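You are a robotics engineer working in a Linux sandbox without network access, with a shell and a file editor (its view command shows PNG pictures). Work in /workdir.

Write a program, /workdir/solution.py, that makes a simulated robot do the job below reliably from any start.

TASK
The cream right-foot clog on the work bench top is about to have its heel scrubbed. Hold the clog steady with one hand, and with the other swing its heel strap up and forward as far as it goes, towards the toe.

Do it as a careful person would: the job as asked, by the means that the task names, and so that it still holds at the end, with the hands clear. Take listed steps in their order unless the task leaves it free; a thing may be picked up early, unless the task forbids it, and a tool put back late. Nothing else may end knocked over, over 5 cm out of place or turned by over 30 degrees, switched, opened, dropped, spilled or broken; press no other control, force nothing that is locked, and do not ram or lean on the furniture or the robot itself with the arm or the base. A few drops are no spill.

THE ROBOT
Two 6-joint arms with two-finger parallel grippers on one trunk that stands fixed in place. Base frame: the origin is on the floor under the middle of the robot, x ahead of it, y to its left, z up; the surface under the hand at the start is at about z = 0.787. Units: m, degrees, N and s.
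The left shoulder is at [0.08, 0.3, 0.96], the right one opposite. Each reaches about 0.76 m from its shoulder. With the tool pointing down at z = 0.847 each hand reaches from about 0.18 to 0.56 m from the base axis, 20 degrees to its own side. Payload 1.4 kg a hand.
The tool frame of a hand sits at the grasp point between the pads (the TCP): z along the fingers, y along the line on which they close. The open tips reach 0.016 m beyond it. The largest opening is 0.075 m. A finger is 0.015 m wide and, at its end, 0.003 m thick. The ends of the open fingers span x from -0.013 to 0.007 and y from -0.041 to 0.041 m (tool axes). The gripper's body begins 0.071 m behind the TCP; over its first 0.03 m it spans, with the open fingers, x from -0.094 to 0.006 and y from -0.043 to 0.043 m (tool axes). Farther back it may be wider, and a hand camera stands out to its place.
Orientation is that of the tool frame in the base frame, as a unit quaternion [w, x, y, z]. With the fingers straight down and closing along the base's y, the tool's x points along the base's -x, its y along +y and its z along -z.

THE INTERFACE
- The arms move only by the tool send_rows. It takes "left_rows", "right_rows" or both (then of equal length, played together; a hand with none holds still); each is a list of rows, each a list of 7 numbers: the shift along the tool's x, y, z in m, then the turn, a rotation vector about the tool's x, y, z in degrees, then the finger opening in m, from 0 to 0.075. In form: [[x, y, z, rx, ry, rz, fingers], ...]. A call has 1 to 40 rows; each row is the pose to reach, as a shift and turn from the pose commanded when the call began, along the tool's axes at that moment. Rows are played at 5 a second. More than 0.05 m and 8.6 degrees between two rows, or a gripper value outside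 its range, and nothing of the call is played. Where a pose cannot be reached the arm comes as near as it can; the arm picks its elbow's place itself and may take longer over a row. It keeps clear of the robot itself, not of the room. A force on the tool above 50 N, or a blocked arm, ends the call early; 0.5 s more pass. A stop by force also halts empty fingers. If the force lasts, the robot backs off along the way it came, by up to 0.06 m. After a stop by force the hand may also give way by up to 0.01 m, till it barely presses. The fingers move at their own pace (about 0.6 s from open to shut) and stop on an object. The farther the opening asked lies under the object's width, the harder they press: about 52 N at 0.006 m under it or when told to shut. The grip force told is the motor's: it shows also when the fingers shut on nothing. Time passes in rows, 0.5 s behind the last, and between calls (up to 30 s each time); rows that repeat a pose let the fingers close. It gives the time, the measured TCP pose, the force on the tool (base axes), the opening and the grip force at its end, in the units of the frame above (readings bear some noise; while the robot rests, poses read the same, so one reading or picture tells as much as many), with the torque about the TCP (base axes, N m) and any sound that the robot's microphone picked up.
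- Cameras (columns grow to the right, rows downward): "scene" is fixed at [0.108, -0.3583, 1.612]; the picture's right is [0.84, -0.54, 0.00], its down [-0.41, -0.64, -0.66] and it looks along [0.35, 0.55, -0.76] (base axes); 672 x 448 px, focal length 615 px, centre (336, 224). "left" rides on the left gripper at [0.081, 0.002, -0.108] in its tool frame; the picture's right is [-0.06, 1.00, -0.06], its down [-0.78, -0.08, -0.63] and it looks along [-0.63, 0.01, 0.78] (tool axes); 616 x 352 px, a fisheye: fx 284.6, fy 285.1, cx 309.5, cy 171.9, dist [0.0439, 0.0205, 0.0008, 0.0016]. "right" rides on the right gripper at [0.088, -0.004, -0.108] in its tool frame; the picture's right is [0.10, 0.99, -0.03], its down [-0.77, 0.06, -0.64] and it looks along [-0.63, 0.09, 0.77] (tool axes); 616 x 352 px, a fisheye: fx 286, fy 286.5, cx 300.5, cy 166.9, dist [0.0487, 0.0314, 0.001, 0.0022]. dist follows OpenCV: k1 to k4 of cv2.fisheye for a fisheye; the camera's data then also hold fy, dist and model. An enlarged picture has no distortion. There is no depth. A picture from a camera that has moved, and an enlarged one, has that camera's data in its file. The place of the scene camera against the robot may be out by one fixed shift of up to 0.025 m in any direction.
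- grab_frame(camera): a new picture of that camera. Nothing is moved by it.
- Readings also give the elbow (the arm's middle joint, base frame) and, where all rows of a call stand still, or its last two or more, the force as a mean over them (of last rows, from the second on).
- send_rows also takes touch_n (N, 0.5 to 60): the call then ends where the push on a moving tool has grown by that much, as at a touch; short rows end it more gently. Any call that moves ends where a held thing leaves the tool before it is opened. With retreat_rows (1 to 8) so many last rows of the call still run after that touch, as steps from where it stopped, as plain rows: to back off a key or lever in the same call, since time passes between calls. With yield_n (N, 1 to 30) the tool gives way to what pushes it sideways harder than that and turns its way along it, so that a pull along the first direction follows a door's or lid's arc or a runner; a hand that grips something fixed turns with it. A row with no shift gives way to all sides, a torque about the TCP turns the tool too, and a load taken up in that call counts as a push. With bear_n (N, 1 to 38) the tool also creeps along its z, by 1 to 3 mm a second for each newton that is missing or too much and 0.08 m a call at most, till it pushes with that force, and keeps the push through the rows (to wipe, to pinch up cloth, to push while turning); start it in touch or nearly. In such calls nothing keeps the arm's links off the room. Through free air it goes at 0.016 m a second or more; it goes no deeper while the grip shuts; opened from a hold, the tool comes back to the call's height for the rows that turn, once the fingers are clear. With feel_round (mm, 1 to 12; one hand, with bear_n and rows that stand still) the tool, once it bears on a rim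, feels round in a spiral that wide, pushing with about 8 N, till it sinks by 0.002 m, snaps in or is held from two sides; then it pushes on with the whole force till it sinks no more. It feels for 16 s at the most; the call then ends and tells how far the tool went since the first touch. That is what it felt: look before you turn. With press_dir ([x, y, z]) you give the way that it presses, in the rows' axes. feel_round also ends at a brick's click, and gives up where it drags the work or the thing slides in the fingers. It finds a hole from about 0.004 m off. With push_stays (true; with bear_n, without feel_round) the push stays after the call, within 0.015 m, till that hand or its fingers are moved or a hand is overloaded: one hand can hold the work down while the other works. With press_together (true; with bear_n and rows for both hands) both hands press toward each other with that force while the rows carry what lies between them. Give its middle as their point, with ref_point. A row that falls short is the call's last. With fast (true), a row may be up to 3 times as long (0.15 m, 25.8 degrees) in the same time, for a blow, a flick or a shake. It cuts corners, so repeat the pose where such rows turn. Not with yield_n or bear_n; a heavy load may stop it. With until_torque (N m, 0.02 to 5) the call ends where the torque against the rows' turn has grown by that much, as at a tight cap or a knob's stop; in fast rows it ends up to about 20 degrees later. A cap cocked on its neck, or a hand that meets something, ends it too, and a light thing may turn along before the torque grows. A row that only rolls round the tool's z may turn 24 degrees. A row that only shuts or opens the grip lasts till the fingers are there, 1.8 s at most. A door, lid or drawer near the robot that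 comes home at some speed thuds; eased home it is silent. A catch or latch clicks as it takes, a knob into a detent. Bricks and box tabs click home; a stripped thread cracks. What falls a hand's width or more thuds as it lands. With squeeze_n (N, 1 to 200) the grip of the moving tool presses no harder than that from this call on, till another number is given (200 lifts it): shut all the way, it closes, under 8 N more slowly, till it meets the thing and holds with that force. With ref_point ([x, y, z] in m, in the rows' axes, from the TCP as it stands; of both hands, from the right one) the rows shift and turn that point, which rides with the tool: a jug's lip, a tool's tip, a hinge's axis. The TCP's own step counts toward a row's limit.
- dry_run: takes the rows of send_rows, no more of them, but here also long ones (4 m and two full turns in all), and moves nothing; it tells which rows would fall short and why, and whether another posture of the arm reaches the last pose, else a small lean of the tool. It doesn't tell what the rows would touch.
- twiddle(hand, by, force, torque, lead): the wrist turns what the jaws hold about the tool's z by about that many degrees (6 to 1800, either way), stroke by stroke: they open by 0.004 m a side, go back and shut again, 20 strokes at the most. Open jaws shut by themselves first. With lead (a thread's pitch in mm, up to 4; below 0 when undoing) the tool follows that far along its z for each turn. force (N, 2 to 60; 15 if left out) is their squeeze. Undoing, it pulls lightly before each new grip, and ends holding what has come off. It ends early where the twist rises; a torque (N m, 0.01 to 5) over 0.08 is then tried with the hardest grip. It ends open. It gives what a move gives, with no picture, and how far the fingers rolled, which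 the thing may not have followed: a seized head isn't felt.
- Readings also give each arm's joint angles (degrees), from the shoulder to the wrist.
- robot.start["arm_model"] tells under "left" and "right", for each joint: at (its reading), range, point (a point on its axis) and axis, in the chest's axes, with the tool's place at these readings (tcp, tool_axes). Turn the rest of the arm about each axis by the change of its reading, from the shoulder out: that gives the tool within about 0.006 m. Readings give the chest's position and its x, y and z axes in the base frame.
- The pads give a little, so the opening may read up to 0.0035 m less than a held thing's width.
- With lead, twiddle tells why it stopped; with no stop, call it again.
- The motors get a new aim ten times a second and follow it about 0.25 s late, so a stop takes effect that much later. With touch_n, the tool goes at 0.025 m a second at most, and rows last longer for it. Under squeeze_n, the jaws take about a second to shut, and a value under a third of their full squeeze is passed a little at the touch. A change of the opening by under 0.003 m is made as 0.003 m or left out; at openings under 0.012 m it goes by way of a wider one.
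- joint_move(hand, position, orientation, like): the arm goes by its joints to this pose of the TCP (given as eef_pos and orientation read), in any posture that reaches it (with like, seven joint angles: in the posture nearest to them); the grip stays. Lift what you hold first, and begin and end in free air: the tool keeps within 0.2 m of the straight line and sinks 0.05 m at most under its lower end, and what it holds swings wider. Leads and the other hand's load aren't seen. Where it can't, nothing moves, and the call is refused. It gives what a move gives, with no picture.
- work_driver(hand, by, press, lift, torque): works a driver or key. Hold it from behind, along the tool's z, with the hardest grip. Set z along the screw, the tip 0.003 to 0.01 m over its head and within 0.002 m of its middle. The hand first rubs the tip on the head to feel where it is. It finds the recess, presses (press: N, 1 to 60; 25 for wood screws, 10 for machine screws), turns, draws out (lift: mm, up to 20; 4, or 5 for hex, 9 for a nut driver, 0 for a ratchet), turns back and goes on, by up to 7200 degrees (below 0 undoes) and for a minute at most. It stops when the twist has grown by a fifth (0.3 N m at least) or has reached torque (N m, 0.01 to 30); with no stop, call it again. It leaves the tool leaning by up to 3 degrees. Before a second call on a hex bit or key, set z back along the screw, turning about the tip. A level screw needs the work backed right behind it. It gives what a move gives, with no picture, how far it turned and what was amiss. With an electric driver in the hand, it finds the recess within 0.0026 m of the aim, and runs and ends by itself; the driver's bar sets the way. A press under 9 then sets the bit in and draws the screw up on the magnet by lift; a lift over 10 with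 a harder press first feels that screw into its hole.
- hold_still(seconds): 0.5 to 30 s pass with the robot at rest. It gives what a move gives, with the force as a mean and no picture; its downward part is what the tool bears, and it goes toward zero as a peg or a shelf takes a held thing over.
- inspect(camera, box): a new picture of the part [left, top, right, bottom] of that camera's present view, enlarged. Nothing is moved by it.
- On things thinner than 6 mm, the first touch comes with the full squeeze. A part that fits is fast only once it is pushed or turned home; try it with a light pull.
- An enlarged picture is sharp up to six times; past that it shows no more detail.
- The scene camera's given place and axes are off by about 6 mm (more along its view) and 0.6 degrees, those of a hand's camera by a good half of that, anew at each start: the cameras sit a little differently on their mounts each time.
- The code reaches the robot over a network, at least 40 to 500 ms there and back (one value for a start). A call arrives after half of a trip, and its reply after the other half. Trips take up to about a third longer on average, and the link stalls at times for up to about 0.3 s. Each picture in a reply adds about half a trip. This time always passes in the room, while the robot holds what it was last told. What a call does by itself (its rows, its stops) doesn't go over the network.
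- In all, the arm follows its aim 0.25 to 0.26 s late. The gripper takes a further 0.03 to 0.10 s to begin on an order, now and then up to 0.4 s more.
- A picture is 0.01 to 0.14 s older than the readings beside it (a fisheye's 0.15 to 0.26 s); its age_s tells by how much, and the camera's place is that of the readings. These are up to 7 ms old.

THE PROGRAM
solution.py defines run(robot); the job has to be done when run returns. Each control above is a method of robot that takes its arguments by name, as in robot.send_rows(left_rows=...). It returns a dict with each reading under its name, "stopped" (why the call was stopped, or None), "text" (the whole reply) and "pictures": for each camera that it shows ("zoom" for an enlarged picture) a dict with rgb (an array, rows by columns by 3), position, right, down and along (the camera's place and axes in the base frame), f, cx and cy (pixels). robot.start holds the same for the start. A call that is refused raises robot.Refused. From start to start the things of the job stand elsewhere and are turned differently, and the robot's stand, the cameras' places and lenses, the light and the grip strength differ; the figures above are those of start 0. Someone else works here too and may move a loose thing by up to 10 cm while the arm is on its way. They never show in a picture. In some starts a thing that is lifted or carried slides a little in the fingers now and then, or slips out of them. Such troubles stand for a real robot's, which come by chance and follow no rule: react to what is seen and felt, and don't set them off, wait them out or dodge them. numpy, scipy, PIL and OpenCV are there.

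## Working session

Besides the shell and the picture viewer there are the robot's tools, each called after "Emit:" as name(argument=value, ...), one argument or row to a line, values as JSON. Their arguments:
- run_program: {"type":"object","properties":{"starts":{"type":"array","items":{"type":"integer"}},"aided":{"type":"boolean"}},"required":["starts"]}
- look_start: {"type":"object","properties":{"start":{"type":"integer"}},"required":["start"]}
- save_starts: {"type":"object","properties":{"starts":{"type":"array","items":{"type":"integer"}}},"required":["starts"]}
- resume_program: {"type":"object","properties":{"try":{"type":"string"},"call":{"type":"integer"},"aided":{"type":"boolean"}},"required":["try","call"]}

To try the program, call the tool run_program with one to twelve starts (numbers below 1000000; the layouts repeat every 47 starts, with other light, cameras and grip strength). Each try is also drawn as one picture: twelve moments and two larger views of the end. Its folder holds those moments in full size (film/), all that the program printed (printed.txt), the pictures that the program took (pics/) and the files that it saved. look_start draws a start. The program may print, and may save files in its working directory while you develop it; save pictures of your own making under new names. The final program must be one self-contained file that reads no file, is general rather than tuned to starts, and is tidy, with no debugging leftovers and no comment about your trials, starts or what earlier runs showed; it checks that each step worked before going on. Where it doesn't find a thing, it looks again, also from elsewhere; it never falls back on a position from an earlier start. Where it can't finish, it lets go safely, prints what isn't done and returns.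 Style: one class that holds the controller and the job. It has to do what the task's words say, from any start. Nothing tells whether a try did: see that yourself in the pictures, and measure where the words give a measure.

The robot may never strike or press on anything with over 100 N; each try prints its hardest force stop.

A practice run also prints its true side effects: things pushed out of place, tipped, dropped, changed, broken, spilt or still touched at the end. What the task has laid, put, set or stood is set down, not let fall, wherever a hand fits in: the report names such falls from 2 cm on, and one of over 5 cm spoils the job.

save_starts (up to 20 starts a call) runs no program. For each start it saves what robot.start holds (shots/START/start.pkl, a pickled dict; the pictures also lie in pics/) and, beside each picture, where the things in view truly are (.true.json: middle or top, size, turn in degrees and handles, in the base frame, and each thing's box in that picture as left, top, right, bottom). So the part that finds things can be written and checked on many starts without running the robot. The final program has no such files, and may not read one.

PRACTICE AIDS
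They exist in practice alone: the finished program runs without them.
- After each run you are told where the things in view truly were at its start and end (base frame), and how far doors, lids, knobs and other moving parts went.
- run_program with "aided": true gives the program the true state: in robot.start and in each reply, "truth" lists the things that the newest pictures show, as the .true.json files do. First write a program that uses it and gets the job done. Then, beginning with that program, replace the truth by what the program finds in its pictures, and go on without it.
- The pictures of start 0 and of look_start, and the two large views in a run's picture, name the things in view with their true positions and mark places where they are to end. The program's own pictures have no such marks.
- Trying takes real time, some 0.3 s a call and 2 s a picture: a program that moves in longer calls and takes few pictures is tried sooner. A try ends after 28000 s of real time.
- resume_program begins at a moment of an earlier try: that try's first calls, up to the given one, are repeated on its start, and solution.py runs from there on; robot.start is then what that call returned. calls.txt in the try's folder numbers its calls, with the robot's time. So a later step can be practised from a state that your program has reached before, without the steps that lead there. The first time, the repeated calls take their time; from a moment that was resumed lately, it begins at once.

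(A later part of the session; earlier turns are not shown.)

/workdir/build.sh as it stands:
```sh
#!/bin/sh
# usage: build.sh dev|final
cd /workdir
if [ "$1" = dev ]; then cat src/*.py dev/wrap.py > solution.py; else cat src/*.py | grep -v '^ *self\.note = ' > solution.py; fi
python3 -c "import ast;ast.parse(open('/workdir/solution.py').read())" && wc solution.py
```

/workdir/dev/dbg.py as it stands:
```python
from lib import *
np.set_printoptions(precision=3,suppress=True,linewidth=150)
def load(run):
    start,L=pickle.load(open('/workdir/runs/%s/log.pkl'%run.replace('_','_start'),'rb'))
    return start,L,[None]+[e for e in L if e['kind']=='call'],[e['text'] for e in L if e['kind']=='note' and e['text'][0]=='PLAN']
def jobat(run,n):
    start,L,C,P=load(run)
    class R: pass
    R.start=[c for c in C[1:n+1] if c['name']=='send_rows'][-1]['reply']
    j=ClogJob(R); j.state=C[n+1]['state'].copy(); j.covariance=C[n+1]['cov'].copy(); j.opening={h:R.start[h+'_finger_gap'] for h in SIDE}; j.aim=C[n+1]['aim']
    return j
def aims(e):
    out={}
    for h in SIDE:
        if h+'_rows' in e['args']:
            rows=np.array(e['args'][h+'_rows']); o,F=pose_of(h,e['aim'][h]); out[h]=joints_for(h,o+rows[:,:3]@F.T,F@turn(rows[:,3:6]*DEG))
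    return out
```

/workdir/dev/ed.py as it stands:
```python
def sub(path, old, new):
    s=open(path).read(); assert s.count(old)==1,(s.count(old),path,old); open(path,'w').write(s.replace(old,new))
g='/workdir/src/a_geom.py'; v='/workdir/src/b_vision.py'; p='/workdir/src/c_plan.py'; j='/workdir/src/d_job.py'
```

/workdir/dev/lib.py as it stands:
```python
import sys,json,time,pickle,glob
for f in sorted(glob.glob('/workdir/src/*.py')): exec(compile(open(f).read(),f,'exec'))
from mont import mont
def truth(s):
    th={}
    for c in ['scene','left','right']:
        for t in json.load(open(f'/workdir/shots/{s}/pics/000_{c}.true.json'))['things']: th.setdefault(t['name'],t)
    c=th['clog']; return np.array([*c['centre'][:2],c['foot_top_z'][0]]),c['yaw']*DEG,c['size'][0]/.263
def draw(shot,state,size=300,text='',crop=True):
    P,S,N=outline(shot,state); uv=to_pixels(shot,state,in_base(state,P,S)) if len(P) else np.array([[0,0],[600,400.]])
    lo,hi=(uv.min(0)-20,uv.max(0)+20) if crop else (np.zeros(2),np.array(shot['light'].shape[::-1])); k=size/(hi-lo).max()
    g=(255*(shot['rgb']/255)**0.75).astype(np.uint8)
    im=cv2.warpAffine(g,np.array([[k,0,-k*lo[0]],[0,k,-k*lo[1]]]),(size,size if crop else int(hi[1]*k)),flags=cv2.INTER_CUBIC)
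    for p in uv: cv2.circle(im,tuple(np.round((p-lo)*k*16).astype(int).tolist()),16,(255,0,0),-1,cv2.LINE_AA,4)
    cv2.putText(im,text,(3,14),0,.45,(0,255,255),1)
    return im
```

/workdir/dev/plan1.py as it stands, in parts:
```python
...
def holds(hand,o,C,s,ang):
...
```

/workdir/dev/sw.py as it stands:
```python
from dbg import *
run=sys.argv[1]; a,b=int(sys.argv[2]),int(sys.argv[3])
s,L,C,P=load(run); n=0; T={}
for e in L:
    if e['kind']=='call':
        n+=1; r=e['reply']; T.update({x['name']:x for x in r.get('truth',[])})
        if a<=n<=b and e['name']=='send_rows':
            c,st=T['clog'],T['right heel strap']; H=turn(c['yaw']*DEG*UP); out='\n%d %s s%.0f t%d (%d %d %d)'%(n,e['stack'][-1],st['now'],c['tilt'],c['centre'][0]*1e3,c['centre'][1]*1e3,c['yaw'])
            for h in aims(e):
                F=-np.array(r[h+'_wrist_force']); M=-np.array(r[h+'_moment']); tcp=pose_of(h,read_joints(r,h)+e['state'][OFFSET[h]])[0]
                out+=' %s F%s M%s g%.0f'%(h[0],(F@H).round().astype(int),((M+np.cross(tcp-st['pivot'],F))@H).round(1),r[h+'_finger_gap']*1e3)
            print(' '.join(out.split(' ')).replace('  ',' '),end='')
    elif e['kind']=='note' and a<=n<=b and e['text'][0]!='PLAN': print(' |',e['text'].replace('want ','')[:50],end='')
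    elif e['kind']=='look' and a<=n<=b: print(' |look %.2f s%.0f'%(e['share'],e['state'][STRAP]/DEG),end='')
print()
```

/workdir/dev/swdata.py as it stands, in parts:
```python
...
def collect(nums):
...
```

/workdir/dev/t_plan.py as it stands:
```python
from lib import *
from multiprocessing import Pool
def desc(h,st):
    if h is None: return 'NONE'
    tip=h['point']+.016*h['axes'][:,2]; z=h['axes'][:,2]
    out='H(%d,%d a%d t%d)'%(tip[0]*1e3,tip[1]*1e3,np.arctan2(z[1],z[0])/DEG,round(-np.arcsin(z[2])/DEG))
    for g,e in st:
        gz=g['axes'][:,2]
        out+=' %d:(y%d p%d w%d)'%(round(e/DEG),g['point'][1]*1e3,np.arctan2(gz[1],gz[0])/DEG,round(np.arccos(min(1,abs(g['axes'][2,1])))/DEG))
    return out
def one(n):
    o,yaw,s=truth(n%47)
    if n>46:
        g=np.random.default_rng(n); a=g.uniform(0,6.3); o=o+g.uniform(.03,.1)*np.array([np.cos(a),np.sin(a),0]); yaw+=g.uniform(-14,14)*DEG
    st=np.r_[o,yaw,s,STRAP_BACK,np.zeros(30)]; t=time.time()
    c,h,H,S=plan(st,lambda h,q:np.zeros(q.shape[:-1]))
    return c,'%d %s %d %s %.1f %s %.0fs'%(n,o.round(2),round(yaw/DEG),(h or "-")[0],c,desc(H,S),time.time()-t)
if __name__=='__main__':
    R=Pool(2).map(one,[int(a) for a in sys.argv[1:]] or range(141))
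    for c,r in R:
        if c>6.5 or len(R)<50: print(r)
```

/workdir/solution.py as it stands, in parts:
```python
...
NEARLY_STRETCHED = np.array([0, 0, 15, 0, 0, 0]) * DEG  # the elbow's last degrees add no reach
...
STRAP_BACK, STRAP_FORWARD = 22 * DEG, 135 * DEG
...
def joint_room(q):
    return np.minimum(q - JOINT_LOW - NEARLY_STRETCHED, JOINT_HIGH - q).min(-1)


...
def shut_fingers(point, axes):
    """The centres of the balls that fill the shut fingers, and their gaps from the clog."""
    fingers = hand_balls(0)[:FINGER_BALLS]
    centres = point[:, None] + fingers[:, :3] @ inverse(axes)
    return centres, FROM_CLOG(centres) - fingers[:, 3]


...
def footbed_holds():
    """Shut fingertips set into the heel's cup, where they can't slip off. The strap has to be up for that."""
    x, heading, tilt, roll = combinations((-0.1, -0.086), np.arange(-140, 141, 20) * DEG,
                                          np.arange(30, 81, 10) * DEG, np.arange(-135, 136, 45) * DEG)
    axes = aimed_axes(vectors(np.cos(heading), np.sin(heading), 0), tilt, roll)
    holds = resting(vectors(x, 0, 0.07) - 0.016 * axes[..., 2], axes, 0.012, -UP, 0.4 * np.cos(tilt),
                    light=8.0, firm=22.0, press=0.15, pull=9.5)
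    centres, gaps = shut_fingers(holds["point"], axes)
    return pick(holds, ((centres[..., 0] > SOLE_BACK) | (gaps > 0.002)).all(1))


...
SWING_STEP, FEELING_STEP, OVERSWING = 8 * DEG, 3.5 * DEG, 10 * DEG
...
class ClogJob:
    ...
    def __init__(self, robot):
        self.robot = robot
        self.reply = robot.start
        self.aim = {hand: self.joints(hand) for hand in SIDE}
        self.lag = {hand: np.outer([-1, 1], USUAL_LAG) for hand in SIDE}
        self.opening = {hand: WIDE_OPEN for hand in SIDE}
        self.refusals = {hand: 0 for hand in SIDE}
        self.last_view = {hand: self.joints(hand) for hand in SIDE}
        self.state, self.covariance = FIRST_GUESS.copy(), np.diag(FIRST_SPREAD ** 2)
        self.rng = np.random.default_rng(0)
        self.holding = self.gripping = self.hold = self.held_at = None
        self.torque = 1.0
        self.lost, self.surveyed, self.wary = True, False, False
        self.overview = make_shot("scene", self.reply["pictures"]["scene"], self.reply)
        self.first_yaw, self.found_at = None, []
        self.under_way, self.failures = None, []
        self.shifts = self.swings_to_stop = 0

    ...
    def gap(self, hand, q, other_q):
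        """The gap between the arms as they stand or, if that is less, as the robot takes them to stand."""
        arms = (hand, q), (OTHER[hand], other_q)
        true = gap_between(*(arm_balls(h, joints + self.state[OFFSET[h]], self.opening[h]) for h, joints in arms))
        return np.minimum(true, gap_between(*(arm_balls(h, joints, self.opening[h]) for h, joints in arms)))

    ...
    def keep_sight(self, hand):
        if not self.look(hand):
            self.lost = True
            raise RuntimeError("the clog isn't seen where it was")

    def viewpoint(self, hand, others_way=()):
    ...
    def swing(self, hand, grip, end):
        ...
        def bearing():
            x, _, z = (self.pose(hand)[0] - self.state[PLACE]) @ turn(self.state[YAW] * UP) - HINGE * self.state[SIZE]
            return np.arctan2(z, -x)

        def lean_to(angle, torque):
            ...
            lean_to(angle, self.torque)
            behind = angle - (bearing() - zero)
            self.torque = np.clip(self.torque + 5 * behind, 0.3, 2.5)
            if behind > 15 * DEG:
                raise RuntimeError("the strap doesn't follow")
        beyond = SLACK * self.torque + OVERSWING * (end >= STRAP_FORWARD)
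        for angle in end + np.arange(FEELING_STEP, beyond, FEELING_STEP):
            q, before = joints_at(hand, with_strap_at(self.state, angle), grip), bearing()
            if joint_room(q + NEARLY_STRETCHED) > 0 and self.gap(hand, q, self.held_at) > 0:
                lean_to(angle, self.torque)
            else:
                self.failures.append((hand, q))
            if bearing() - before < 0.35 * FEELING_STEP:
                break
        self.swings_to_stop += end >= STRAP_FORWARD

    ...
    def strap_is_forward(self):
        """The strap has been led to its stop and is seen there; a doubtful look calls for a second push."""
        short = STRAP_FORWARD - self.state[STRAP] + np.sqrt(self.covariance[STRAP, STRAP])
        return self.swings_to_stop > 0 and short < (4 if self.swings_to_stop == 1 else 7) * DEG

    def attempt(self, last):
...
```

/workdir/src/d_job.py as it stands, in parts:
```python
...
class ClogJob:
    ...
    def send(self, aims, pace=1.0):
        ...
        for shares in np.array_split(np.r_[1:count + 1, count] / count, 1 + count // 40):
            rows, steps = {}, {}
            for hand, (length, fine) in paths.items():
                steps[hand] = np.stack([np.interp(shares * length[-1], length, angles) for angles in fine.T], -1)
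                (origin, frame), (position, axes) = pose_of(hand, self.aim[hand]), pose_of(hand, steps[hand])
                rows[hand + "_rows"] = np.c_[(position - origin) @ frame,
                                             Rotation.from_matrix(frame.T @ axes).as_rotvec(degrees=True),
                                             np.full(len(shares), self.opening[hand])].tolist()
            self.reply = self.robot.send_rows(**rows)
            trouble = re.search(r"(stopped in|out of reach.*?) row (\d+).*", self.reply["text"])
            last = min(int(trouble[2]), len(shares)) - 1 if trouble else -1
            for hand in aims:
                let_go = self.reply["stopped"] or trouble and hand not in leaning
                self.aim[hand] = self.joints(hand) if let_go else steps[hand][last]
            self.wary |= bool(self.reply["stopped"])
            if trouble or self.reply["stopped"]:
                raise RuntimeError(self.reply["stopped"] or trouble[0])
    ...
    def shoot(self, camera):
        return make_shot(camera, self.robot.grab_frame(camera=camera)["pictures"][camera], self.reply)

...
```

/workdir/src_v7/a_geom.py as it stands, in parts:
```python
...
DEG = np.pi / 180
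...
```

```bash
cd /workdir; ./build.sh final; export OMP_NUM_THREADS=1 OPENBLAS_NUM_THREADS=1; LIM=800 python3 dev/sum.py $(ls -dv runs/063_*)
```

```text
 1333  8625 69565 solution.py
2059: r 6.1 H(4,0 a180 t50) 80:(y-40 p83 w0) [s80 tilt0 mv1 yw1 tq1.9 F12 g20-21] r 4.3 H(44,0 a180 t35) 135:(y-35 p90 w13) [s135 tilt0 mv4 yw3 tq1.7 F17 g20-21] <95 off [4]> <97 off [4]> | fit0.69 T2.5 est134 true135 n97 168s
2062: r 3.1 H(4,0 a100 t65) 80:(y32 p-13 w13) (9 travel MOVED 85 0) (10 BADLOOK left 0.18) <10 clog isn't seen where it was> r 3.2 H(4,0 a100 t65) 80:(y32 p-12 w20) [s83 tilt0 mv0 yw0 tq0.7 F12 g22-22] l 0.8 H(-100,0 a0 t80) 135:(y-31 p44 w7) <76 out of reach, approached as far as arm can: row 2 (row 2: ar> l 1.2 H(-100,0 a0 t80) 135:(y-36 p79 w0) [s135 tilt1 mv1 yw0 tq0.8 F8 g22-22] <127 off [86, 2]> <129 off [86, 2]> | fit0.53 T1.0 est134 true135 n129 242s
2067: (0 BADLOOK search scene 0.38) (3 BADLOOK search scene 0.43) r 3.2 H(4,0 a180 t50) 80:(y-41 p63 w0) [s82 tilt1 mv2 yw2 tq1.3 F11 g21-22] l 2.4 H(-86,0 a80 t30) 121:(y-38 p38 w20) 135:(y-26 p34 w7) (62 hold_down MOVED 12 1) (64 BADLOOK right 0.36) <64 clog isn't seen where it was> (65 ease MOVED 15 -2) l 2.3 H(-100,0 a59 t30) 109:(y-39 p62 w20) 135:(y-26 p24 w7) [s112 tilt1 mv2 yw2 tq1.3 F11 g19-20] <108 out of reach, approached as far as arm can: row 9 (row 9: ar> r 1.0 H(-86,0 a140 t80) 135:(y-29 p64 w7) [s135 tilt0 mv1 yw1 tq1.1 F10 g22-22] <156 off [6]> <158 off [6]> | fit0.62 T1.4 est135 true135 n158 281s
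4088: r 3.3 H(4,0 a180 t50) 80:(y-41 p73 w0) (11 glide MOVED 82 14) (12 BADLOOK right 0.08) <12 clog isn't seen where it was> <20 PUSH -11 [ 5. -4.] l x-110 c1.3> (31 glide MOVED 7 -8) r 3.1 H(4,0 a180 t50) 80:(y-41 p73 w0) [s83 tilt0 mv4 yw3 tq1.5 F10 g21-21] l 1.7 H(-86,0 a80 t50) 135:(y-31 p44 w13) [s135 tilt0 mv1 yw0 tq1.2 F12 g21-22] <123 off [87, 4]> <125 off [87, 4]> | fit0.67 T1.8 est135 true135 n125 265s
4100: r 5.4 H(4,0 a180 t50) 51:(y-40 p93 w13) 80:(y-40 p83 w7) (12 glide MOVED 85 12) (13 BADLOOK right 0.11) <13 clog isn't seen where it was> r 4.4 H(4,0 a180 t50) 80:(y-40 p83 w0) [s84 tilt0 mv1 yw1 tq1.9 F12 g19-20] (56 back_off MOVED 4 5) <64 PUSH -10 [ 2. -5.] l x-100 c0.8> (75 glide MOVED 4 -7) l 2.0 H(-86,0 a100 t40) 135:(y25 p-49 w13) [s135 tilt0 mv0 yw0 tq1.5 F13 g20-20] <125 off [84, 4]> <127 off [84, 4]> | fit0.75 T2.2 est135 true135 n127 216s
4101: l 3.3 H(4,0 a180 t50) 80:(y38 p-77 w0) [s86 tilt0 mv1 yw0 tq1.0 F10 g20-20] r 1.8 H(-86,0 a-80 t50) 135:(y22 p-34 w7) [s135 tilt0 mv0 yw1 tq0.8 F10 g22-22] <91 off [2]> <93 off [2]> | fit0.69 T1.9 est135 true135 n93 204s
4102: l 8.4 H(4,0 a180 t50) 65:(y37 p-87 w13) 80:(y38 p-77 w0) [s68 tilt1 mv2 yw2 tq0.3 F14 g18-18] [s82 tilt0 mv0 yw0 tq0.2 F9 g19-19] l 4.1 H(44,0 a160 t20) 135:(y27 p-80 w13) [s135 tilt0 mv1 yw1 tq0.2 F15 g19-20] <105 off [2]> <107 off [2]> | fit0.65 T0.3 est135 true135 n107 199s
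4103: l 3.7 H(4,0 a180 t50) 80:(y35 p-54 w7) (11 glide MOVED 49 3) (14 BADLOOK left 0.32) <14 clog isn't seen where it was> l 4.4 H(4,0 a-160 t50) 80:(y38 p-67 w7) [s92 tilt0 mv1 yw2 tq0.8 F9 g20-20] r 1.9 H(-86,0 a-80 t80) 106:(y-41 p73 w20) 135:(y-34 p59 w7) [s116 tilt1 mv1 yw1 tq1.0 F10 g21-21] [s135 tilt0 mv1 yw0 tq1.0 F15 g22-22] <122 off [57, 6]> <124 off [57, 6]> | fit0.65 T2.0 est134 true135 n124 226s
4104: l 3.9 H(4,0 a-80 t65) 80:(y-40 p83 w20) [s78 tilt0 mv1 yw0 tq0.2 F10 g18-18] l 1.3 H(-100,0 a-40 t60) 135:(y-29 p64 w0) [s135 tilt3 mv3 yw2 tq0.3 F10 g20-20] <89 off [3]> <91 off [3]> | fit0.66 T0.5 est135 true135 n91 145s
4105: l 5.7 H(4,0 a180 t50) 80:(y38 p-77 w0) (11 glide MOVED 59 9) (12 BADLOOK left 0.17) <12 clog isn't seen where it was> l 6.4 H(4,0 a180 t50) 80:(y38 p-77 w0) [s86 tilt0 mv1 yw0 tq0.7 F10 g20-20] l 3.5 H(51,0 a140 t20) 135:(y29 p-49 w13) [s135 tilt2 mv3 yw2 tq0.6 F16 g22-22] <105 off [57, 4]> <107 off [57, 4]> | fit0.57 T1.3 est135 true135 n107 202s
4106: r 4.5 H(4,0 a180 t20) 80:(y-39 p29 w7) [s83 tilt3 mv2 yw1 tq1.7 F11 g19-19] l 1.7 H(-100,0 a59 t30) 135:(y-32 p14 w7) [s135 tilt1 mv1 yw2 tq1.6 F11 g20-20] <93 off [3]> <95 off [3]> | fit0.75 T1.9 est135 true135 n95 179s
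4107: r 3.2 H(4,0 a180 t50) 80:(y-42 p43 w7) [s78 tilt0 mv1 yw0 tq0.4 F8 g21-22] l 1.8 H(-100,0 a40 t60) 106:(y-41 p73 w7) 135:(y-32 p23 w13) (63 travel MOVED 4 2) [s105 tilt0 mv1 yw0 tq0.4 F6 g21-21] [s135 tilt0 mv0 yw0 tq0.4 F10 g22-22] <107 off [5]> <109 off [5]> | fit0.80 T0.3 est136 true135 n109 218s
```

```bash
cd /workdir/dev; export OMP_NUM_THREADS=1 OPENBLAS_NUM_THREADS=1; python3 - <<'E'
from ed import *
sub(p,'''    centres, gaps = shut_fingers(holds["point"], axes)
''','''    centres, gaps = shut_fingers(holds["point"], axes)
    holds["cost"] += (gaps[:, :4].min(1) / 0.013) ** 2  # fingers that lie on the rim, tips in the air, rock the clog
''')
E
cd ..; ./build.sh final; awk 'length>120' solution.py; grep -n "note\|truth\|open(" solution.py; python3 -m pyflakes solution.py 2>&1 | head; rm -rf src_v8; cp -r src src_v8; cp solution.py solution_064.py
```

```text
 1334  8647 69683 solution.py
python3.13: No module named pyflakes
```

Emit:
run_program(
  starts=[5001,5002,5003,5004,5005,5006,5007,5008,5009,5010,5011,5012],
)

```text
start 5001: the program ran to its end; ended at 176 s after 96 calls; force stops 0; side effects: none; picture: runs/064_start5001/film.png
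truly, at the start (base frame, m): clog middle [0.671, -0.143, 0.78], turned -113.0 degrees; right heel strap middle [0.699, -0.071, 0.806], turned to 22.0 degrees (shut 8.0, open 135.0)
truly, at the end (base frame, m): clog middle [0.673, -0.143, 0.78], turned -113.0 degrees; right heel strap middle [0.664, -0.159, 0.825], turned to 135.0 degrees (shut 8.0, open 135.0)
truly, parts that move: right heel strap turns from 8 (shut) to 135 (open) degrees: 22 at the start, 20.6 to 135 on the way, 135 at the end; polish drawer slides from 0 (shut) to 330 (open) mm: 0 at the start, 0 to 0 on the way, 0 at the end; brush drawer slides from 0 (shut) to 330 (open) mm: 0 at the start, 0 to 0 on the way, 0 at the end; flip lid turns from 0 (shut) to 175 (open) degrees: 172 at the start, 172 to 172 on the way, 172 at the end
The heel strap is right forward.

start 5002: the program ran to its end; ended at 181 s after 93 calls; force stops 0; side effects: none; picture: runs/064_start5002/film.png
truly, at the start (base frame, m): clog middle [0.557, 0.084, 0.842], turned 66.0 degrees; right heel strap middle [0.526, 0.006, 0.87], turned to 22.0 degrees (shut 8.0, open 135.0); polish drawer middle [0.532, -0.236, 0.671], slid to 0.0 (shut 0.0, open 0.358); brush drawer middle [0.549, 0.347, 0.671], slid to 0.0 (shut 0.0, open 0.358)
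truly, at the end (base frame, m): clog middle [0.557, 0.084, 0.842], turned 67.0 degrees; right heel strap middle [0.566, 0.1, 0.891], turned to 135.0 degrees (shut 8.0, open 135.0)
truly, parts that move: right heel strap turns from 8 (shut) to 135 (open) degrees: 22 at the start, 19.7 to 135 on the way, 135 at the end; polish drawer slides from 0 (shut) to 358 (open) mm: 0 at the start, 0 to 0 on the way, 0 at the end; brush drawer slides from 0 (shut) to 358 (open) mm: 0 at the start, 0 to 0 on the way, 0 at the end
The heel strap is right forward.

start 5003: the program ran to its end; ended at 154 s after 89 calls; force stops 0; side effects: none; picture: runs/064_start5003/film.png
truly, at the start (base frame, m): clog middle [0.711, 0.011, 0.7], turned 30.0 degrees; right heel strap middle [0.645, -0.029, 0.727], turned to 22.0 degrees (shut 8.0, open 135.0)
truly, at the end (base frame, m): clog middle [0.714, 0.008, 0.7], turned 28.0 degrees; right heel strap middle [0.73, 0.015, 0.746], turned to 135.0 degrees (shut 8.0, open 135.0)
truly, parts that move: right heel strap turns from 8 (shut) to 135 (open) degrees: 22 at the start, 22 to 135 on the way, 135 at the end; flip lid turns from 0 (shut) to 175 (open) degrees: 172 at the start, 172 to 172 on the way, 172 at the end
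The heel strap is right forward.

start 5004: the program ran to its end; ended at 184 s after 109 calls; force stops 0; side effects: none; picture: runs/064_start5004/film.png
truly, at the start (base frame, m): clog middle [0.553, -0.113, 0.743], turned 110.0 degrees; right heel strap middle [0.583, -0.19, 0.771], turned to 22.0 degrees (shut 8.0, open 135.0)
truly, at the end (base frame, m): clog middle [0.551, -0.114, 0.743], turned 109.0 degrees; right heel strap middle [0.546, -0.096, 0.792], turned to 135.0 degrees (shut 8.0, open 135.0)
truly, parts that move: right heel strap turns from 8 (shut) to 135 (open) degrees: 22 at the start, 22 to 135 on the way, 135 at the end; brush drawer slides from 0 (shut) to 353 (open) mm: 0 at the start, 0 to 0 on the way, 0 at the end; polish drawer slides from 0 (shut) to 353 (open) mm: 0 at the start, 0 to 0 on the way, 0 at the end
The heel strap is right forward.

start 5005: the program ran to its end; ended at 162 s after 92 calls; force stops 0; side effects: none; picture: runs/064_start5005/film.png
truly, at the start (base frame, m): clog middle [0.451, -0.106, 0.874], turned 17.0 degrees; right heel strap middle [0.372, -0.133, 0.902], turned to 22.0 degrees (shut 8.0, open 135.0); brush drawer middle [0.414, 0.375, 0.699], slid to 0.0516 (shut 0.0, open 0.357); polish drawer middle [0.517, -0.199, 0.699], slid to 0.0 (shut 0.0, open 0.357)
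truly, at the end (base frame, m): clog middle [0.452, -0.107, 0.874], turned 16.0 degrees; right heel strap middle [0.47, -0.103, 0.923], turned to 135.0 degrees (shut 8.0, open 135.0); brush drawer middle [0.414, 0.375, 0.699], slid to 0.0516 (shut 0.0, open 0.357)
truly, parts that move: right heel strap turns from 8 (shut) to 135 (open) degrees: 22 at the start, 22 to 135 on the way, 135 at the end; brush drawer slides from 0 (shut) to 357 (open) mm: 51.6 at the start, 51.6 to 51.6 on the way, 51.6 at the end; polish drawer slides from 0 (shut) to 357 (open) mm: 0 at the start, 0 to 0 on the way, 0 at the end
The heel strap is right forward.

start 5006: the program ran to its end; ended at 211 s after 108 calls; force stops 0; side effects: none; picture: runs/064_start5006/film.png
truly, at the start (base frame, m): clog middle [0.415, -0.068, 0.831], turned 33.0 degrees; right heel strap middle [0.346, -0.115, 0.86], turned to 22.0 degrees (shut 8.0, open 135.0); polish drawer middle [0.526, -0.332, 0.661], slid to 0.0 (shut 0.0, open 0.358); brush drawer middle [0.53, 0.253, 0.661], slid to 0.0529 (shut 0.0, open 0.358)
truly, at the end (base frame, m): clog middle [0.492, -0.028, 0.831], turned 33.0 degrees; right heel strap middle [0.509, -0.019, 0.881], turned to 135.0 degrees (shut 8.0, open 135.0)
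truly, parts that move: right heel strap turns from 8 (shut) to 135 (open) degrees: 22 at the start, 21.8 to 135 on the way, 135 at the end; polish drawer slides from 0 (shut) to 358 (open) mm: 0 at the start, 0 to 0 on the way, 0 at the end; brush drawer slides from 0 (shut) to 358 (open) mm: 52.9 at the start, 52.9 to 52.9 on the way, 52.9 at the end
Setback: the clog isn't seen where it was
The heel strap is right forward.

start 5007: the program ran to its end; ended at 243 s after 137 calls; force stops 0; side effects: none; picture: runs/064_start5007/film.png
truly, at the start (base frame, m): clog middle [0.462, -0.017, 0.711], turned -47.0 degrees; right heel strap middle [0.41, 0.036, 0.737], turned to 22.0 degrees (shut 8.0, open 135.0); polish drawer middle [0.56, -0.214, 0.566], slid to 0.0 (shut 0.0, open 0.321); brush drawer middle [0.573, 0.308, 0.566], slid to 0.0 (shut 0.0, open 0.321)
truly, at the end (base frame, m): clog middle [0.462, -0.019, 0.711], turned -46.0 degrees; right heel strap middle [0.472, -0.032, 0.756], turned to 133.5 degrees (shut 8.0, open 135.0)
truly, parts that move: right heel strap turns from 8 (shut) to 135 (open) degrees: 22 at the start, 22 to 133.5 on the way, 133.5 at the end; polish drawer slides from 0 (shut) to 321 (open) mm: 0 at the start, 0 to 0 on the way, 0 at the end; brush drawer slides from 0 (shut) to 321 (open) mm: 0 at the start, 0 to 0 on the way, 0 at the end
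Setback: the strap doesn't follow
Setback: out of reach, approached as far as the arm can: row 1 (row 1: the arm can't take that pose from this posture; short by 0.0 m and 4.0 degrees)
The heel strap is right forward.

start 5008: the program ran to its end; ended at 149 s after 94 calls; force stops 0; side effects: none; picture: runs/064_start5008/film.png
truly, at the start (base frame, m): clog middle [0.49, -0.225, 0.762], turned 9.0 degrees; right heel strap middle [0.408, -0.239, 0.79], turned to 22.0 degrees (shut 8.0, open 135.0); brush drawer middle [0.427, 0.337, 0.604], slid to 0.065 (shut 0.0, open 0.356)
truly, at the end (base frame, m): clog middle [0.491, -0.226, 0.762], turned 7.0 degrees; right heel strap middle [0.509, -0.226, 0.811], turned to 135.0 degrees (shut 8.0, open 135.0)
truly, parts that move: right heel strap turns from 8 (shut) to 135 (open) degrees: 22 at the start, 22 to 135 on the way, 135 at the end; brush drawer slides from 0 (shut) to 356 (open) mm: 65 at the start, 65 to 65 on the way, 65 at the end
The heel strap is right forward.

start 5009: the program ran to its end; ended at 100 s after 61 calls; force stops 0; side effects: none; picture: runs/064_start5009/film.png
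truly, at the start (base frame, m): clog middle [0.653, -0.061, 0.84], turned -61.0 degrees; right heel strap middle [0.612, 0.009, 0.868], turned to 22.0 degrees (shut 8.0, open 135.0); polish drawer middle [0.765, -0.299, 0.67], slid to 0.0 (shut 0.0, open 0.35); brush drawer middle [0.778, 0.27, 0.67], slid to 0.0 (shut 0.0, open 0.35)
truly, at the end (base frame, m): clog middle [0.657, -0.061, 0.84], turned -58.0 degrees; right heel strap middle [0.665, -0.078, 0.888], turned to 135.0 degrees (shut 8.0, open 135.0)
truly, parts that move: right heel strap turns from 8 (shut) to 135 (open) degrees: 22 at the start, 21.9 to 135 on the way, 135 at the end; polish drawer slides from 0 (shut) to 350 (open) mm: 0 at the start, 0 to 0 on the way, 0 at the end; brush drawer slides from 0 (shut) to 350 (open) mm: 0 at the start, 0 to 0 on the way, 0 at the end
The heel strap is right forward.

start 5010: the program ran to its end; ended at 280 s after 139 calls; force stops 0; side effects: none; picture: runs/064_start5010/film.png
truly, at the start (base frame, m): clog middle [0.576, -0.155, 0.843], turned 34.0 degrees; right heel strap middle [0.509, -0.203, 0.871], turned to 22.0 degrees (shut 8.0, open 135.0)
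truly, at the end (base frame, m): clog middle [0.558, -0.145, 0.843], turned 44.0 degrees; right heel strap middle [0.573, -0.133, 0.892], turned to 135.0 degrees (shut 8.0, open 135.0)
truly, parts that move: right heel strap turns from 8 (shut) to 135 (open) degrees: 22 at the start, 21.5 to 135 on the way, 135 at the end
Setback: the clog isn't seen where it was
The heel strap is right forward.

start 5011: the program ran to its end; ended at 207 s after 109 calls; force stops 0; side effects: none; picture: runs/064_start5011/film.png
truly, at the start (base frame, m): clog middle [0.564, 0.022, 0.69], turned 90.0 degrees; right heel strap middle [0.566, -0.054, 0.716], turned to 22.0 degrees (shut 8.0, open 135.0)
truly, at the end (base frame, m): clog middle [0.483, 0.073, 0.69], turned 103.0 degrees; right heel strap middle [0.481, 0.09, 0.735], turned to 135.0 degrees (shut 8.0, open 135.0)
truly, parts that move: right heel strap turns from 8 (shut) to 135 (open) degrees: 22 at the start, 22 to 135 on the way, 135 at the end; polish drawer slides from 0 (shut) to 326 (open) mm: 0 at the start, 0 to 0 on the way, 0 at the end; brush drawer slides from 0 (shut) to 326 (open) mm: 0 at the start, 0 to 0 on the way, 0 at the end
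Setback: the clog isn't seen where it was
The heel strap is right forward.

start 5012: the program ran to its end; ended at 323 s after 183 calls; force stops 0; side effects: none; picture: runs/064_start5012/film.png
truly, at the start (base frame, m): clog middle [0.574, 0.123, 0.852], turned -171.0 degrees; right heel strap middle [0.655, 0.138, 0.88], turned to 22.0 degrees (shut 8.0, open 135.0); polish drawer middle [0.524, -0.256, 0.681], slid to 0.0 (shut 0.0, open 0.354); brush drawer middle [0.567, 0.318, 0.681], slid to 0.0273 (shut 0.0, open 0.354)
truly, at the end (base frame, m): clog middle [0.579, 0.125, 0.852], turned -174.0 degrees; right heel strap middle [0.561, 0.125, 0.901], turned to 135.0 degrees (shut 8.0, open 135.0)
truly, parts that move: right heel strap turns from 8 (shut) to 135 (open) degrees: 22 at the start, 21.6 to 135 on the way, 135 at the end; polish drawer slides from 0 (shut) to 354 (open) mm: 0 at the start, 0 to 0 on the way, 0 at the end; brush drawer slides from 0 (shut) to 354 (open) mm: 27.3 at the start, 27.3 to 27.3 on the way, 27.3 at the end
Setback: the left hand doesn't get to its place
The heel strap is right forward.
```

```bash
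cd /workdir; awk '{print $1, $2, $4}' runs/064_start5007/calls.txt | sed 's/send_rows/s/;s/grab_frame/G/' | awk '{printf "%s%s ", $1, $3}'; ./build.sh dev
```

```text
1s 2s 3s 4G 5s 6G 7G 8s 9s 10G 11G 12s 13G 14s 15G 16s 17G 18s 19s 20s 21s 22G 23s 24G 25s 26G 27s 28G 29s 30s 31s 32s 33s 34s 35s 36s 37s 38G 39s 40s 41s 42G 43s 44G 45G 46s 47s 48G 49G 50s 51G 52s 53G 54s 55G 56s 57s 58s 59G 60s 61G 62s 63G 64s 65G 66s 67s 68s 69s 70s 71s 72s 73s 74s 75s 76s 77s 78s 79s 80s 81G 82s 83s 84s 85G 86s 87G 88G 89s 90G 91G 92s 93G 94s 95G 96s 97G 98s 99s 100s 101s 102G 103s 104G 105s 106G 107s 108G 109s 110s 111s 112s 113s 114s 115s 116s 117s 118s 119s 120s 121s 122s 123s 124s 125s 126s 127s 128G 129s 130s 131s 132G 133s 134G 135G 136s 137s  1380  8940 72394 solution.py
```

Emit:
run_program(
  starts=[5007],
  aided=true,
)

```text
start 5007: the program ran to its end; ended at 287 s after 169 calls; force stops 0; side effects: none; picture: runs/065_start5007/film.png
truly, at the start (base frame, m): clog middle [0.462, -0.017, 0.711], turned -47.0 degrees; right heel strap middle [0.41, 0.036, 0.737], turned to 22.0 degrees (shut 8.0, open 135.0); polish drawer middle [0.56, -0.214, 0.566], slid to 0.0 (shut 0.0, open 0.321); brush drawer middle [0.573, 0.308, 0.566], slid to 0.0 (shut 0.0, open 0.321)
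truly, at the end (base frame, m): clog middle [0.512, 0.038, 0.711], turned -40.0 degrees; right heel strap middle [0.524, 0.025, 0.755], turned to 135.0 degrees (shut 8.0, open 135.0)
truly, parts that move: right heel strap turns from 8 (shut) to 135 (open) degrees: 22 at the start, 22 to 135 on the way, 135 at the end; polish drawer slides from 0 (shut) to 321 (open) mm: 0 at the start, 0 to 0 on the way, 0 at the end; brush drawer slides from 0 (shut) to 321 (open) mm: 0 at the start, 0 to 0 on the way, 0 at the end
Setback: the clog isn't seen where it was
Setback: the strap doesn't follow
Setback: the strap doesn't follow
The heel strap is right forward.
```

```bash
cd /workdir; ./build.sh final; export OMP_NUM_THREADS=1 OPENBLAS_NUM_THREADS=1; LIM=1200 python3 dev/sum.py runs/065_start5007; cat dev/laststeps.py
```

```text
 1334  8647 69683 solution.py
5007: r 3.8 H(4,0 a80 t65) 80:(y32 p-34 w7) (12 glide MOVED 21 3) (13 shoot MOVED 25 5) (14 glide MOVED 22 6) (15 BADLOOK right 0.18) <15 clog isn't seen where it was> <23 PUSH -10 [3. 4.] l x-112 c1.1> (35 glide MOVED 4 -6) r 3.9 H(4,0 a140 t50) 80:(y32 p-34 w7) [s26 tilt1 mv1 yw0 tq1.3 F11 g20-25] <68 strap doesn't follow> (69 ease MOVED 7 3) (70 set_fingers MOVED 8 -2) l 4.2 H(4,0 a-59 t50) 80:(y-41 p62 w20) [s50 tilt0 mv1 yw1 tq1.9 F11 g19-20] <108 strap doesn't follow> l 2.0 H(-86,0 a-39 t40) 135:(y-31 p33 w13) [s135 tilt1 mv1 yw0 tq1.9 F14 g20-21] <167 off [73, 5]> <169 off [73, 5]> | fit0.71 T2.5 est133 true135 n169 286s
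from swdata import *
for s in collect(sys.argv[1:]):
    if s['end']>130*DEG:
        X=[x for x in s['steps'][1:] if x.get('want',0)>=134]
        if X: print(s['run'],'T%.1f'%X[0]['tq'],' '.join('%d:%d/%d t%dy%d F%d|'%(x['want'],x['now'],x['strap']['now'],x['clog']['tilt'],x['clog']['yaw']-X[0]['clog']['yaw'],np.linalg.norm(x['F'][s['hand']])) for x in X))
```

```bash
cd /workdir/dev; export OMP_NUM_THREADS=1 OPENBLAS_NUM_THREADS=1; python3 sw.py 065_5007 63 68 | sed 's/ [lr] F[^|]*g0//' | cut -c1-130; python3 sw.py 065_5007 100 108 | sed 's/ l F[^|]*g0//'| cut -c1-130; python3 sw.py 065_5007 139 160 | sed 's/ l F[^|]*g0//' | cut -c1-130
```

```text
63 move s22 t0 (511 38 -39) l F[0 0 0] M[-0. -0.1 -0.1] g42 | miss 2
64 set_fingers s22 t0 (511 38 -39) l F[ 3 2 -1] M[-0.1 0. -0.3] g20
65 swing s22 t0 (511 38 -39) | 22 now 22 torque 0.5 holder 10
66 swing s22 t0 (511 38 -39) | 29 now 22 torque 1.0 holder 11
67 swing s22 t1 (512 38 -39) | 36 now 24 torque 1.6 holder 10
68 swing s26 t1 (512 38 -39) | 44 now 29 torque 2.5 holder 10 | SETBACK the strap doesn't follow

100 move s26 t0 (512 38 -38) r F[ 1 3 -2] M[-0.1 -0.1 -0.1] g42 |look 0.75 s25 | miss 1
102 set_fingers s26 t0 (512 38 -38) r F[ 0 4 -2] M[ 0.1 -0.5 -0.2] g20
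103 swing s26 t0 (512 38 -38) r F[ 8 0 -2] M[0.1 0.2 0.4] g19 | 25 now 25 torque 1.2 holder 13
104 swing s27 t0 (512 38 -38) r F[ 7 -4 4] M[0.5 1.8 0.1] g19 | 33 now 26 torque 2.5 holder 14
105 swing s33 t0 (512 38 -38) r F[ 8 -6 4] M[0.4 2. 0.1] g19 | 41 now 32 torque 2.5 holder 14
106 swing s38 t0 (511 37 -38) r F[ 6 -6 2] M[ 0.5 1.9 -0.1] g20 | 49 now 38 torque 2.5 holder 14
107 swing s44 t0 (511 37 -37) r F[ 8 -6 2] M[ 0.5 2.1 -0.1] g20 | 56 now 43 torque 2.5 holder 14
108 swing s50 t0 (511 37 -37) r F[ 7 -7 2] M[ 0.4 2.1 -0.1] g20 | 64 now 49 torque 2.5 holder 14 | SETBACK the strap doesn't follo

139 move s50 t0 (513 38 -40) r F[ 1 -1 1] M[0.1 0.2 0.1] g42 | miss 1
140 set_fingers s50 t0 (513 38 -40) r F[ 0 -1 0] M[0.1 0.2 0. ] g20
141 swing s50 t0 (513 38 -40) r F[ 6 -1 1] M[ 0.4 0.7 -0.1] g20 | 49 now 52 torque 1.2 holder 14
142 swing s50 t0 (513 38 -40) r F[ 9 -4 4] M[1. 1.9 0.1] g20 | 57 now 52 torque 2.5 holder 15
143 swing s57 t0 (512 38 -40) r F[ 9 -2 2] M[ 1.  1.9 -0.3] g20 | 65 now 59 torque 2.5 holder 15
144 swing s64 t1 (512 38 -40) r F[9 0 1] M[ 0.8 1.8 -0.6] g20 | 72 now 66 torque 2.5 holder 15
145 swing s71 t1 (512 37 -40) r F[ 9 -3 -1] M[ 1.3 2. -0.6] g20 | 80 now 72 torque 2.5 holder 15
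146 swing s77 t1 (512 37 -40) r F[10 0 -4] M[ 1.  2.1 -0.8] g20 | 88 now 79 torque 2.5 holder 15
147 swing s86 t0 (512 38 -40) r F[ 9 3 -5] M[ 0.5 2. -1. ] g20 | 96 now 88 torque 2.5 holder 15
148 swing s94 t0 (513 38 -40) r F[ 9 1 -5] M[ 0.6 2. -1. ] g20 | 104 now 96 torque 2.5 holder 15
149 swing s102 t0 (513 38 -40) r F[ 9 2 -7] M[ 0.1 1.9 -1. ] g20 | 112 now 104 torque 2.5 holder 15
150 swing s109 t0 (513 38 -40) r F[ 9 5 -8] M[-0.3 1.9 -0.9] g20 | 119 now 112 torque 2.5 holder 15
151 swing s118 t0 (513 38 -40) r F[ 9  6 -10] M[-0.7 2. -0.8] g21 | 127 now 120 torque 2.5 holder 16
152 swing s126 t0 (513 38 -40) r F[ 7  5 -10] M[-0.6 1.9 -0.7] g21 | 135 now 129 torque 2.5 holder 15
153 swing s130 t0 (513 38 -40) r F[ 7  5 -11] M[-0.7 1.9 -0.7] g21 | 138 now 132 torque 2.5 holder 14
154 swing s133 t0 (513 38 -40) r F[ 7  5 -12] M[-0.6 2.1 -0.5] g21 | 142 now 136 torque 2.5 holder 15
155 swing s135 t0 (513 38 -40) r F[ 5  3 -12] M[-0.5 2.2 -0.8] g21 | 146 now 138 torque 2.5 holder 15
156 swing s135 t0 (513 38 -40) r F[ 5  3 -12] M[-0.5 2.3 -0.8] g21 | 149 now 139 torque 2.5 holder 15
157 ease s135 t1 (513 39 -40) r F[ 5 7 -2] M[-0.6 0.6 0.1] g20
158 set_fingers s135 t0 (512 38 -40) r F[ 4 4 -2] M[-0.3 0.3 0.2] g42
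159 move s135 t0 (512 38 -40) r F[0 1 0] M[-0.  0.1 0.1] g42 |look 0.90 s133
```

```bash
cd /workdir/dev; export OMP_NUM_THREADS=1 OPENBLAS_NUM_THREADS=1; cat > last2.py <<'E'
from swdata import *
import glob
runs=[f.split('/')[-2].replace('start','') for f in sorted(glob.glob('/workdir/runs/0*/log.pkl')) if f.split('/')[-2]>=sys.argv[1]]
for s in collect(runs):
    if s['end']>130*DEG:
        X=[x for x in s['steps'][1:] if x.get('want',0)>=134]
        if X: print(s['run'][4:],'T%.1f'%X[-1]['tq'],' '.join('%d/%.0f'%(x['now']-135,x['strap']['now']-135) for x in X),'t%d'%X[-1]['clog']['tilt'],end=' | ')
E
head -12 swdata.py | cut -c1-160; python3 last2.py 044
```

```text
from dbg import *
def collect(nums):
    S=[]
    for d in sorted(sum([glob.glob('/workdir/runs/%s_start*'%n) for n in nums],[])):
        run=d.split('/')[-1].replace('_start','_')
        try: s,L,C,P=load(run)
        except Exception: continue
        T={}; n=0; cur=None; k=0; prev=None
        for e in L:
            if e['kind']=='note' and e['text'][0]=='PLAN': _,h,hold,strokes,cost=e['text']; k=0
            elif e['kind']=='note' and ' torque ' in e['text']:
                x=e['text'].split(); cur['steps'][-1].update(want=float(x[1]),now=float(x[3]),tq=float(x[5]),hm=float(x[7]))
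```

```bash
cd /workdir/dev; export OMP_NUM_THREADS=1 OPENBLAS_NUM_THREADS=1; sed -i 's/collect(runs)/collect(sys.argv[1:])/' last2.py; python3 last2.py 044 045 062 063 065
```

```text
102 T2.5 -1/-8 3/-5 6/-1 7/0 8/0 t0 | 2012 T2.0 3/-1 5/0 7/0 7/0 t1 | 2013 T2.1 2/-4 5/-1 7/0 t0 | 2051 T1.8 0/-3 3/0 4/0 t0 | 2052 T0.3 1/-2 4/0 5/0 t0 | 2054 T0.3 2/-1 t2 | 2055 T0.3 5/0 5/0 t0 | 2056 T0.3 1/0 2/0 t0 | 2057 T0.3 2/0 2/0 t0 | 2058 T0.4 0/0 0/0 t0 | 2059 T2.5 -8/-9 -4/-5 -1/-1 1/0 0/0 t0 | 2060 T0.9 2/0 3/0 t0 | 2061 T0.8 2/0 3/0 t0 | 2062 T0.3 1/-2 4/0 4/0 t2 | 2063 T0.3 3/0 4/0 t0 | 2064 T0.3 4/0 4/0 t2 | 2065 T1.8 1/-1 3/0 2/0 t0 | 2066 T0.3 2/0 2/0 t0 | 2068 T0.3 2/-1 4/0 4/0 t0 | 2067 T0.3 2/-3 5/-0 6/0 6/0 t2 | 2069 T2.4 0/-6 4/-2 6/0 6/0 t0 | 3009 T1.2 0/-7 4/-4 7/-1 8/0 8/0 t0 | 4043 T0.3 6/-0 7/0 t1 | 4050 T0.3 3/0 3/0 t0 | 4055 T2.5 -14/-17 -11/-14 -9/-11 -7/-8 -5/-6 -2/-3 t3 | 4055 T2.5 0/-2 2/0 3/0 t1 | 4063 T0.8 -1/-6 2/-4 t0 | 4063 T0.6 2/-0 3/0 t0 | 4072 T0.9 1/0 2/0 t2 | 4080 T0.7 2/0 2/0 t0 | 4090 T0.3 1/-7 5/-4 8/0 9/0 t0 | 2059 T2.5 -7/-7 -3/-3 0/0 0/0 t0 | 2062 T0.3 3/-1 4/0 t1 | 2067 T0.3 2/-2 4/0 4/0 t0 | 4088 T1.4 1/-4 4/-1 4/0 t0 | 4100 T1.2 2/-2 4/0 3/0 t0 | 4101 T0.9 2/0 3/0 t0 | 4102 T0.3 3/0 4/0 t0 | 4103 T1.7 0/0 1/0 t0 | 4104 T0.3 2/0 3/0 t0 | 4105 T1.1 1/0 2/0 t2 | 4106 T1.2 3/-1 3/0 t1 | 4107 T0.3 2/-1 3/0 t0 | 5007 T2.5 -6/-9 -3/-5 1/-2 3/0 4/0 t0 | 
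```

```bash
cd /workdir/dev; python3 - <<'E'
from ed import *
sub(j,'''            if joint_room(q + NEARLY_STRETCHED) > 0 and self.gap(hand, q, self.held_at) > 0:
                lean_to(angle, self.torque)
            else:
                self.failures.append((hand, q))
            if bearing() - before < 0.35 * FEELING_STEP:
                break
''','''            if joint_room(q + NEARLY_STRETCHED) < 0 or self.gap(hand, q, self.held_at) < 0:
                self.failures.append((hand, q))
                break
            lean_to(angle, self.torque)
            if bearing() - before < 0.35 * FEELING_STEP:
                self.stop_felt = end >= STRAP_FORWARD
                break
''')
sub(j,'''        """The strap has been led to its stop and is seen there; a doubtful look calls for a second push."""
''','''        """The strap has been led to its stop and is felt and seen there; any doubt calls for another push."""
''')
sub(j,'''        return self.swings_to_stop > 0 and short < (4 if self.swings_to_stop == 1 else 7) * DEG
''','''        signs = self.swings_to_stop + self.stop_felt
        return signs >= 2 and short < (4 if signs == 2 else 7) * DEG
''')
sub(j,'''        self.lost, self.surveyed, self.wary = True, False, False
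''','''        self.lost = True
        self.surveyed = self.wary = self.stop_felt = False
''')
E
cd ..; ./build.sh final; awk 'length>120' solution.py; rm -rf src_v9; cp -r src src_v9; cp solution.py solution_066.py
```

```text
 1337  8660 69783 solution.py
```

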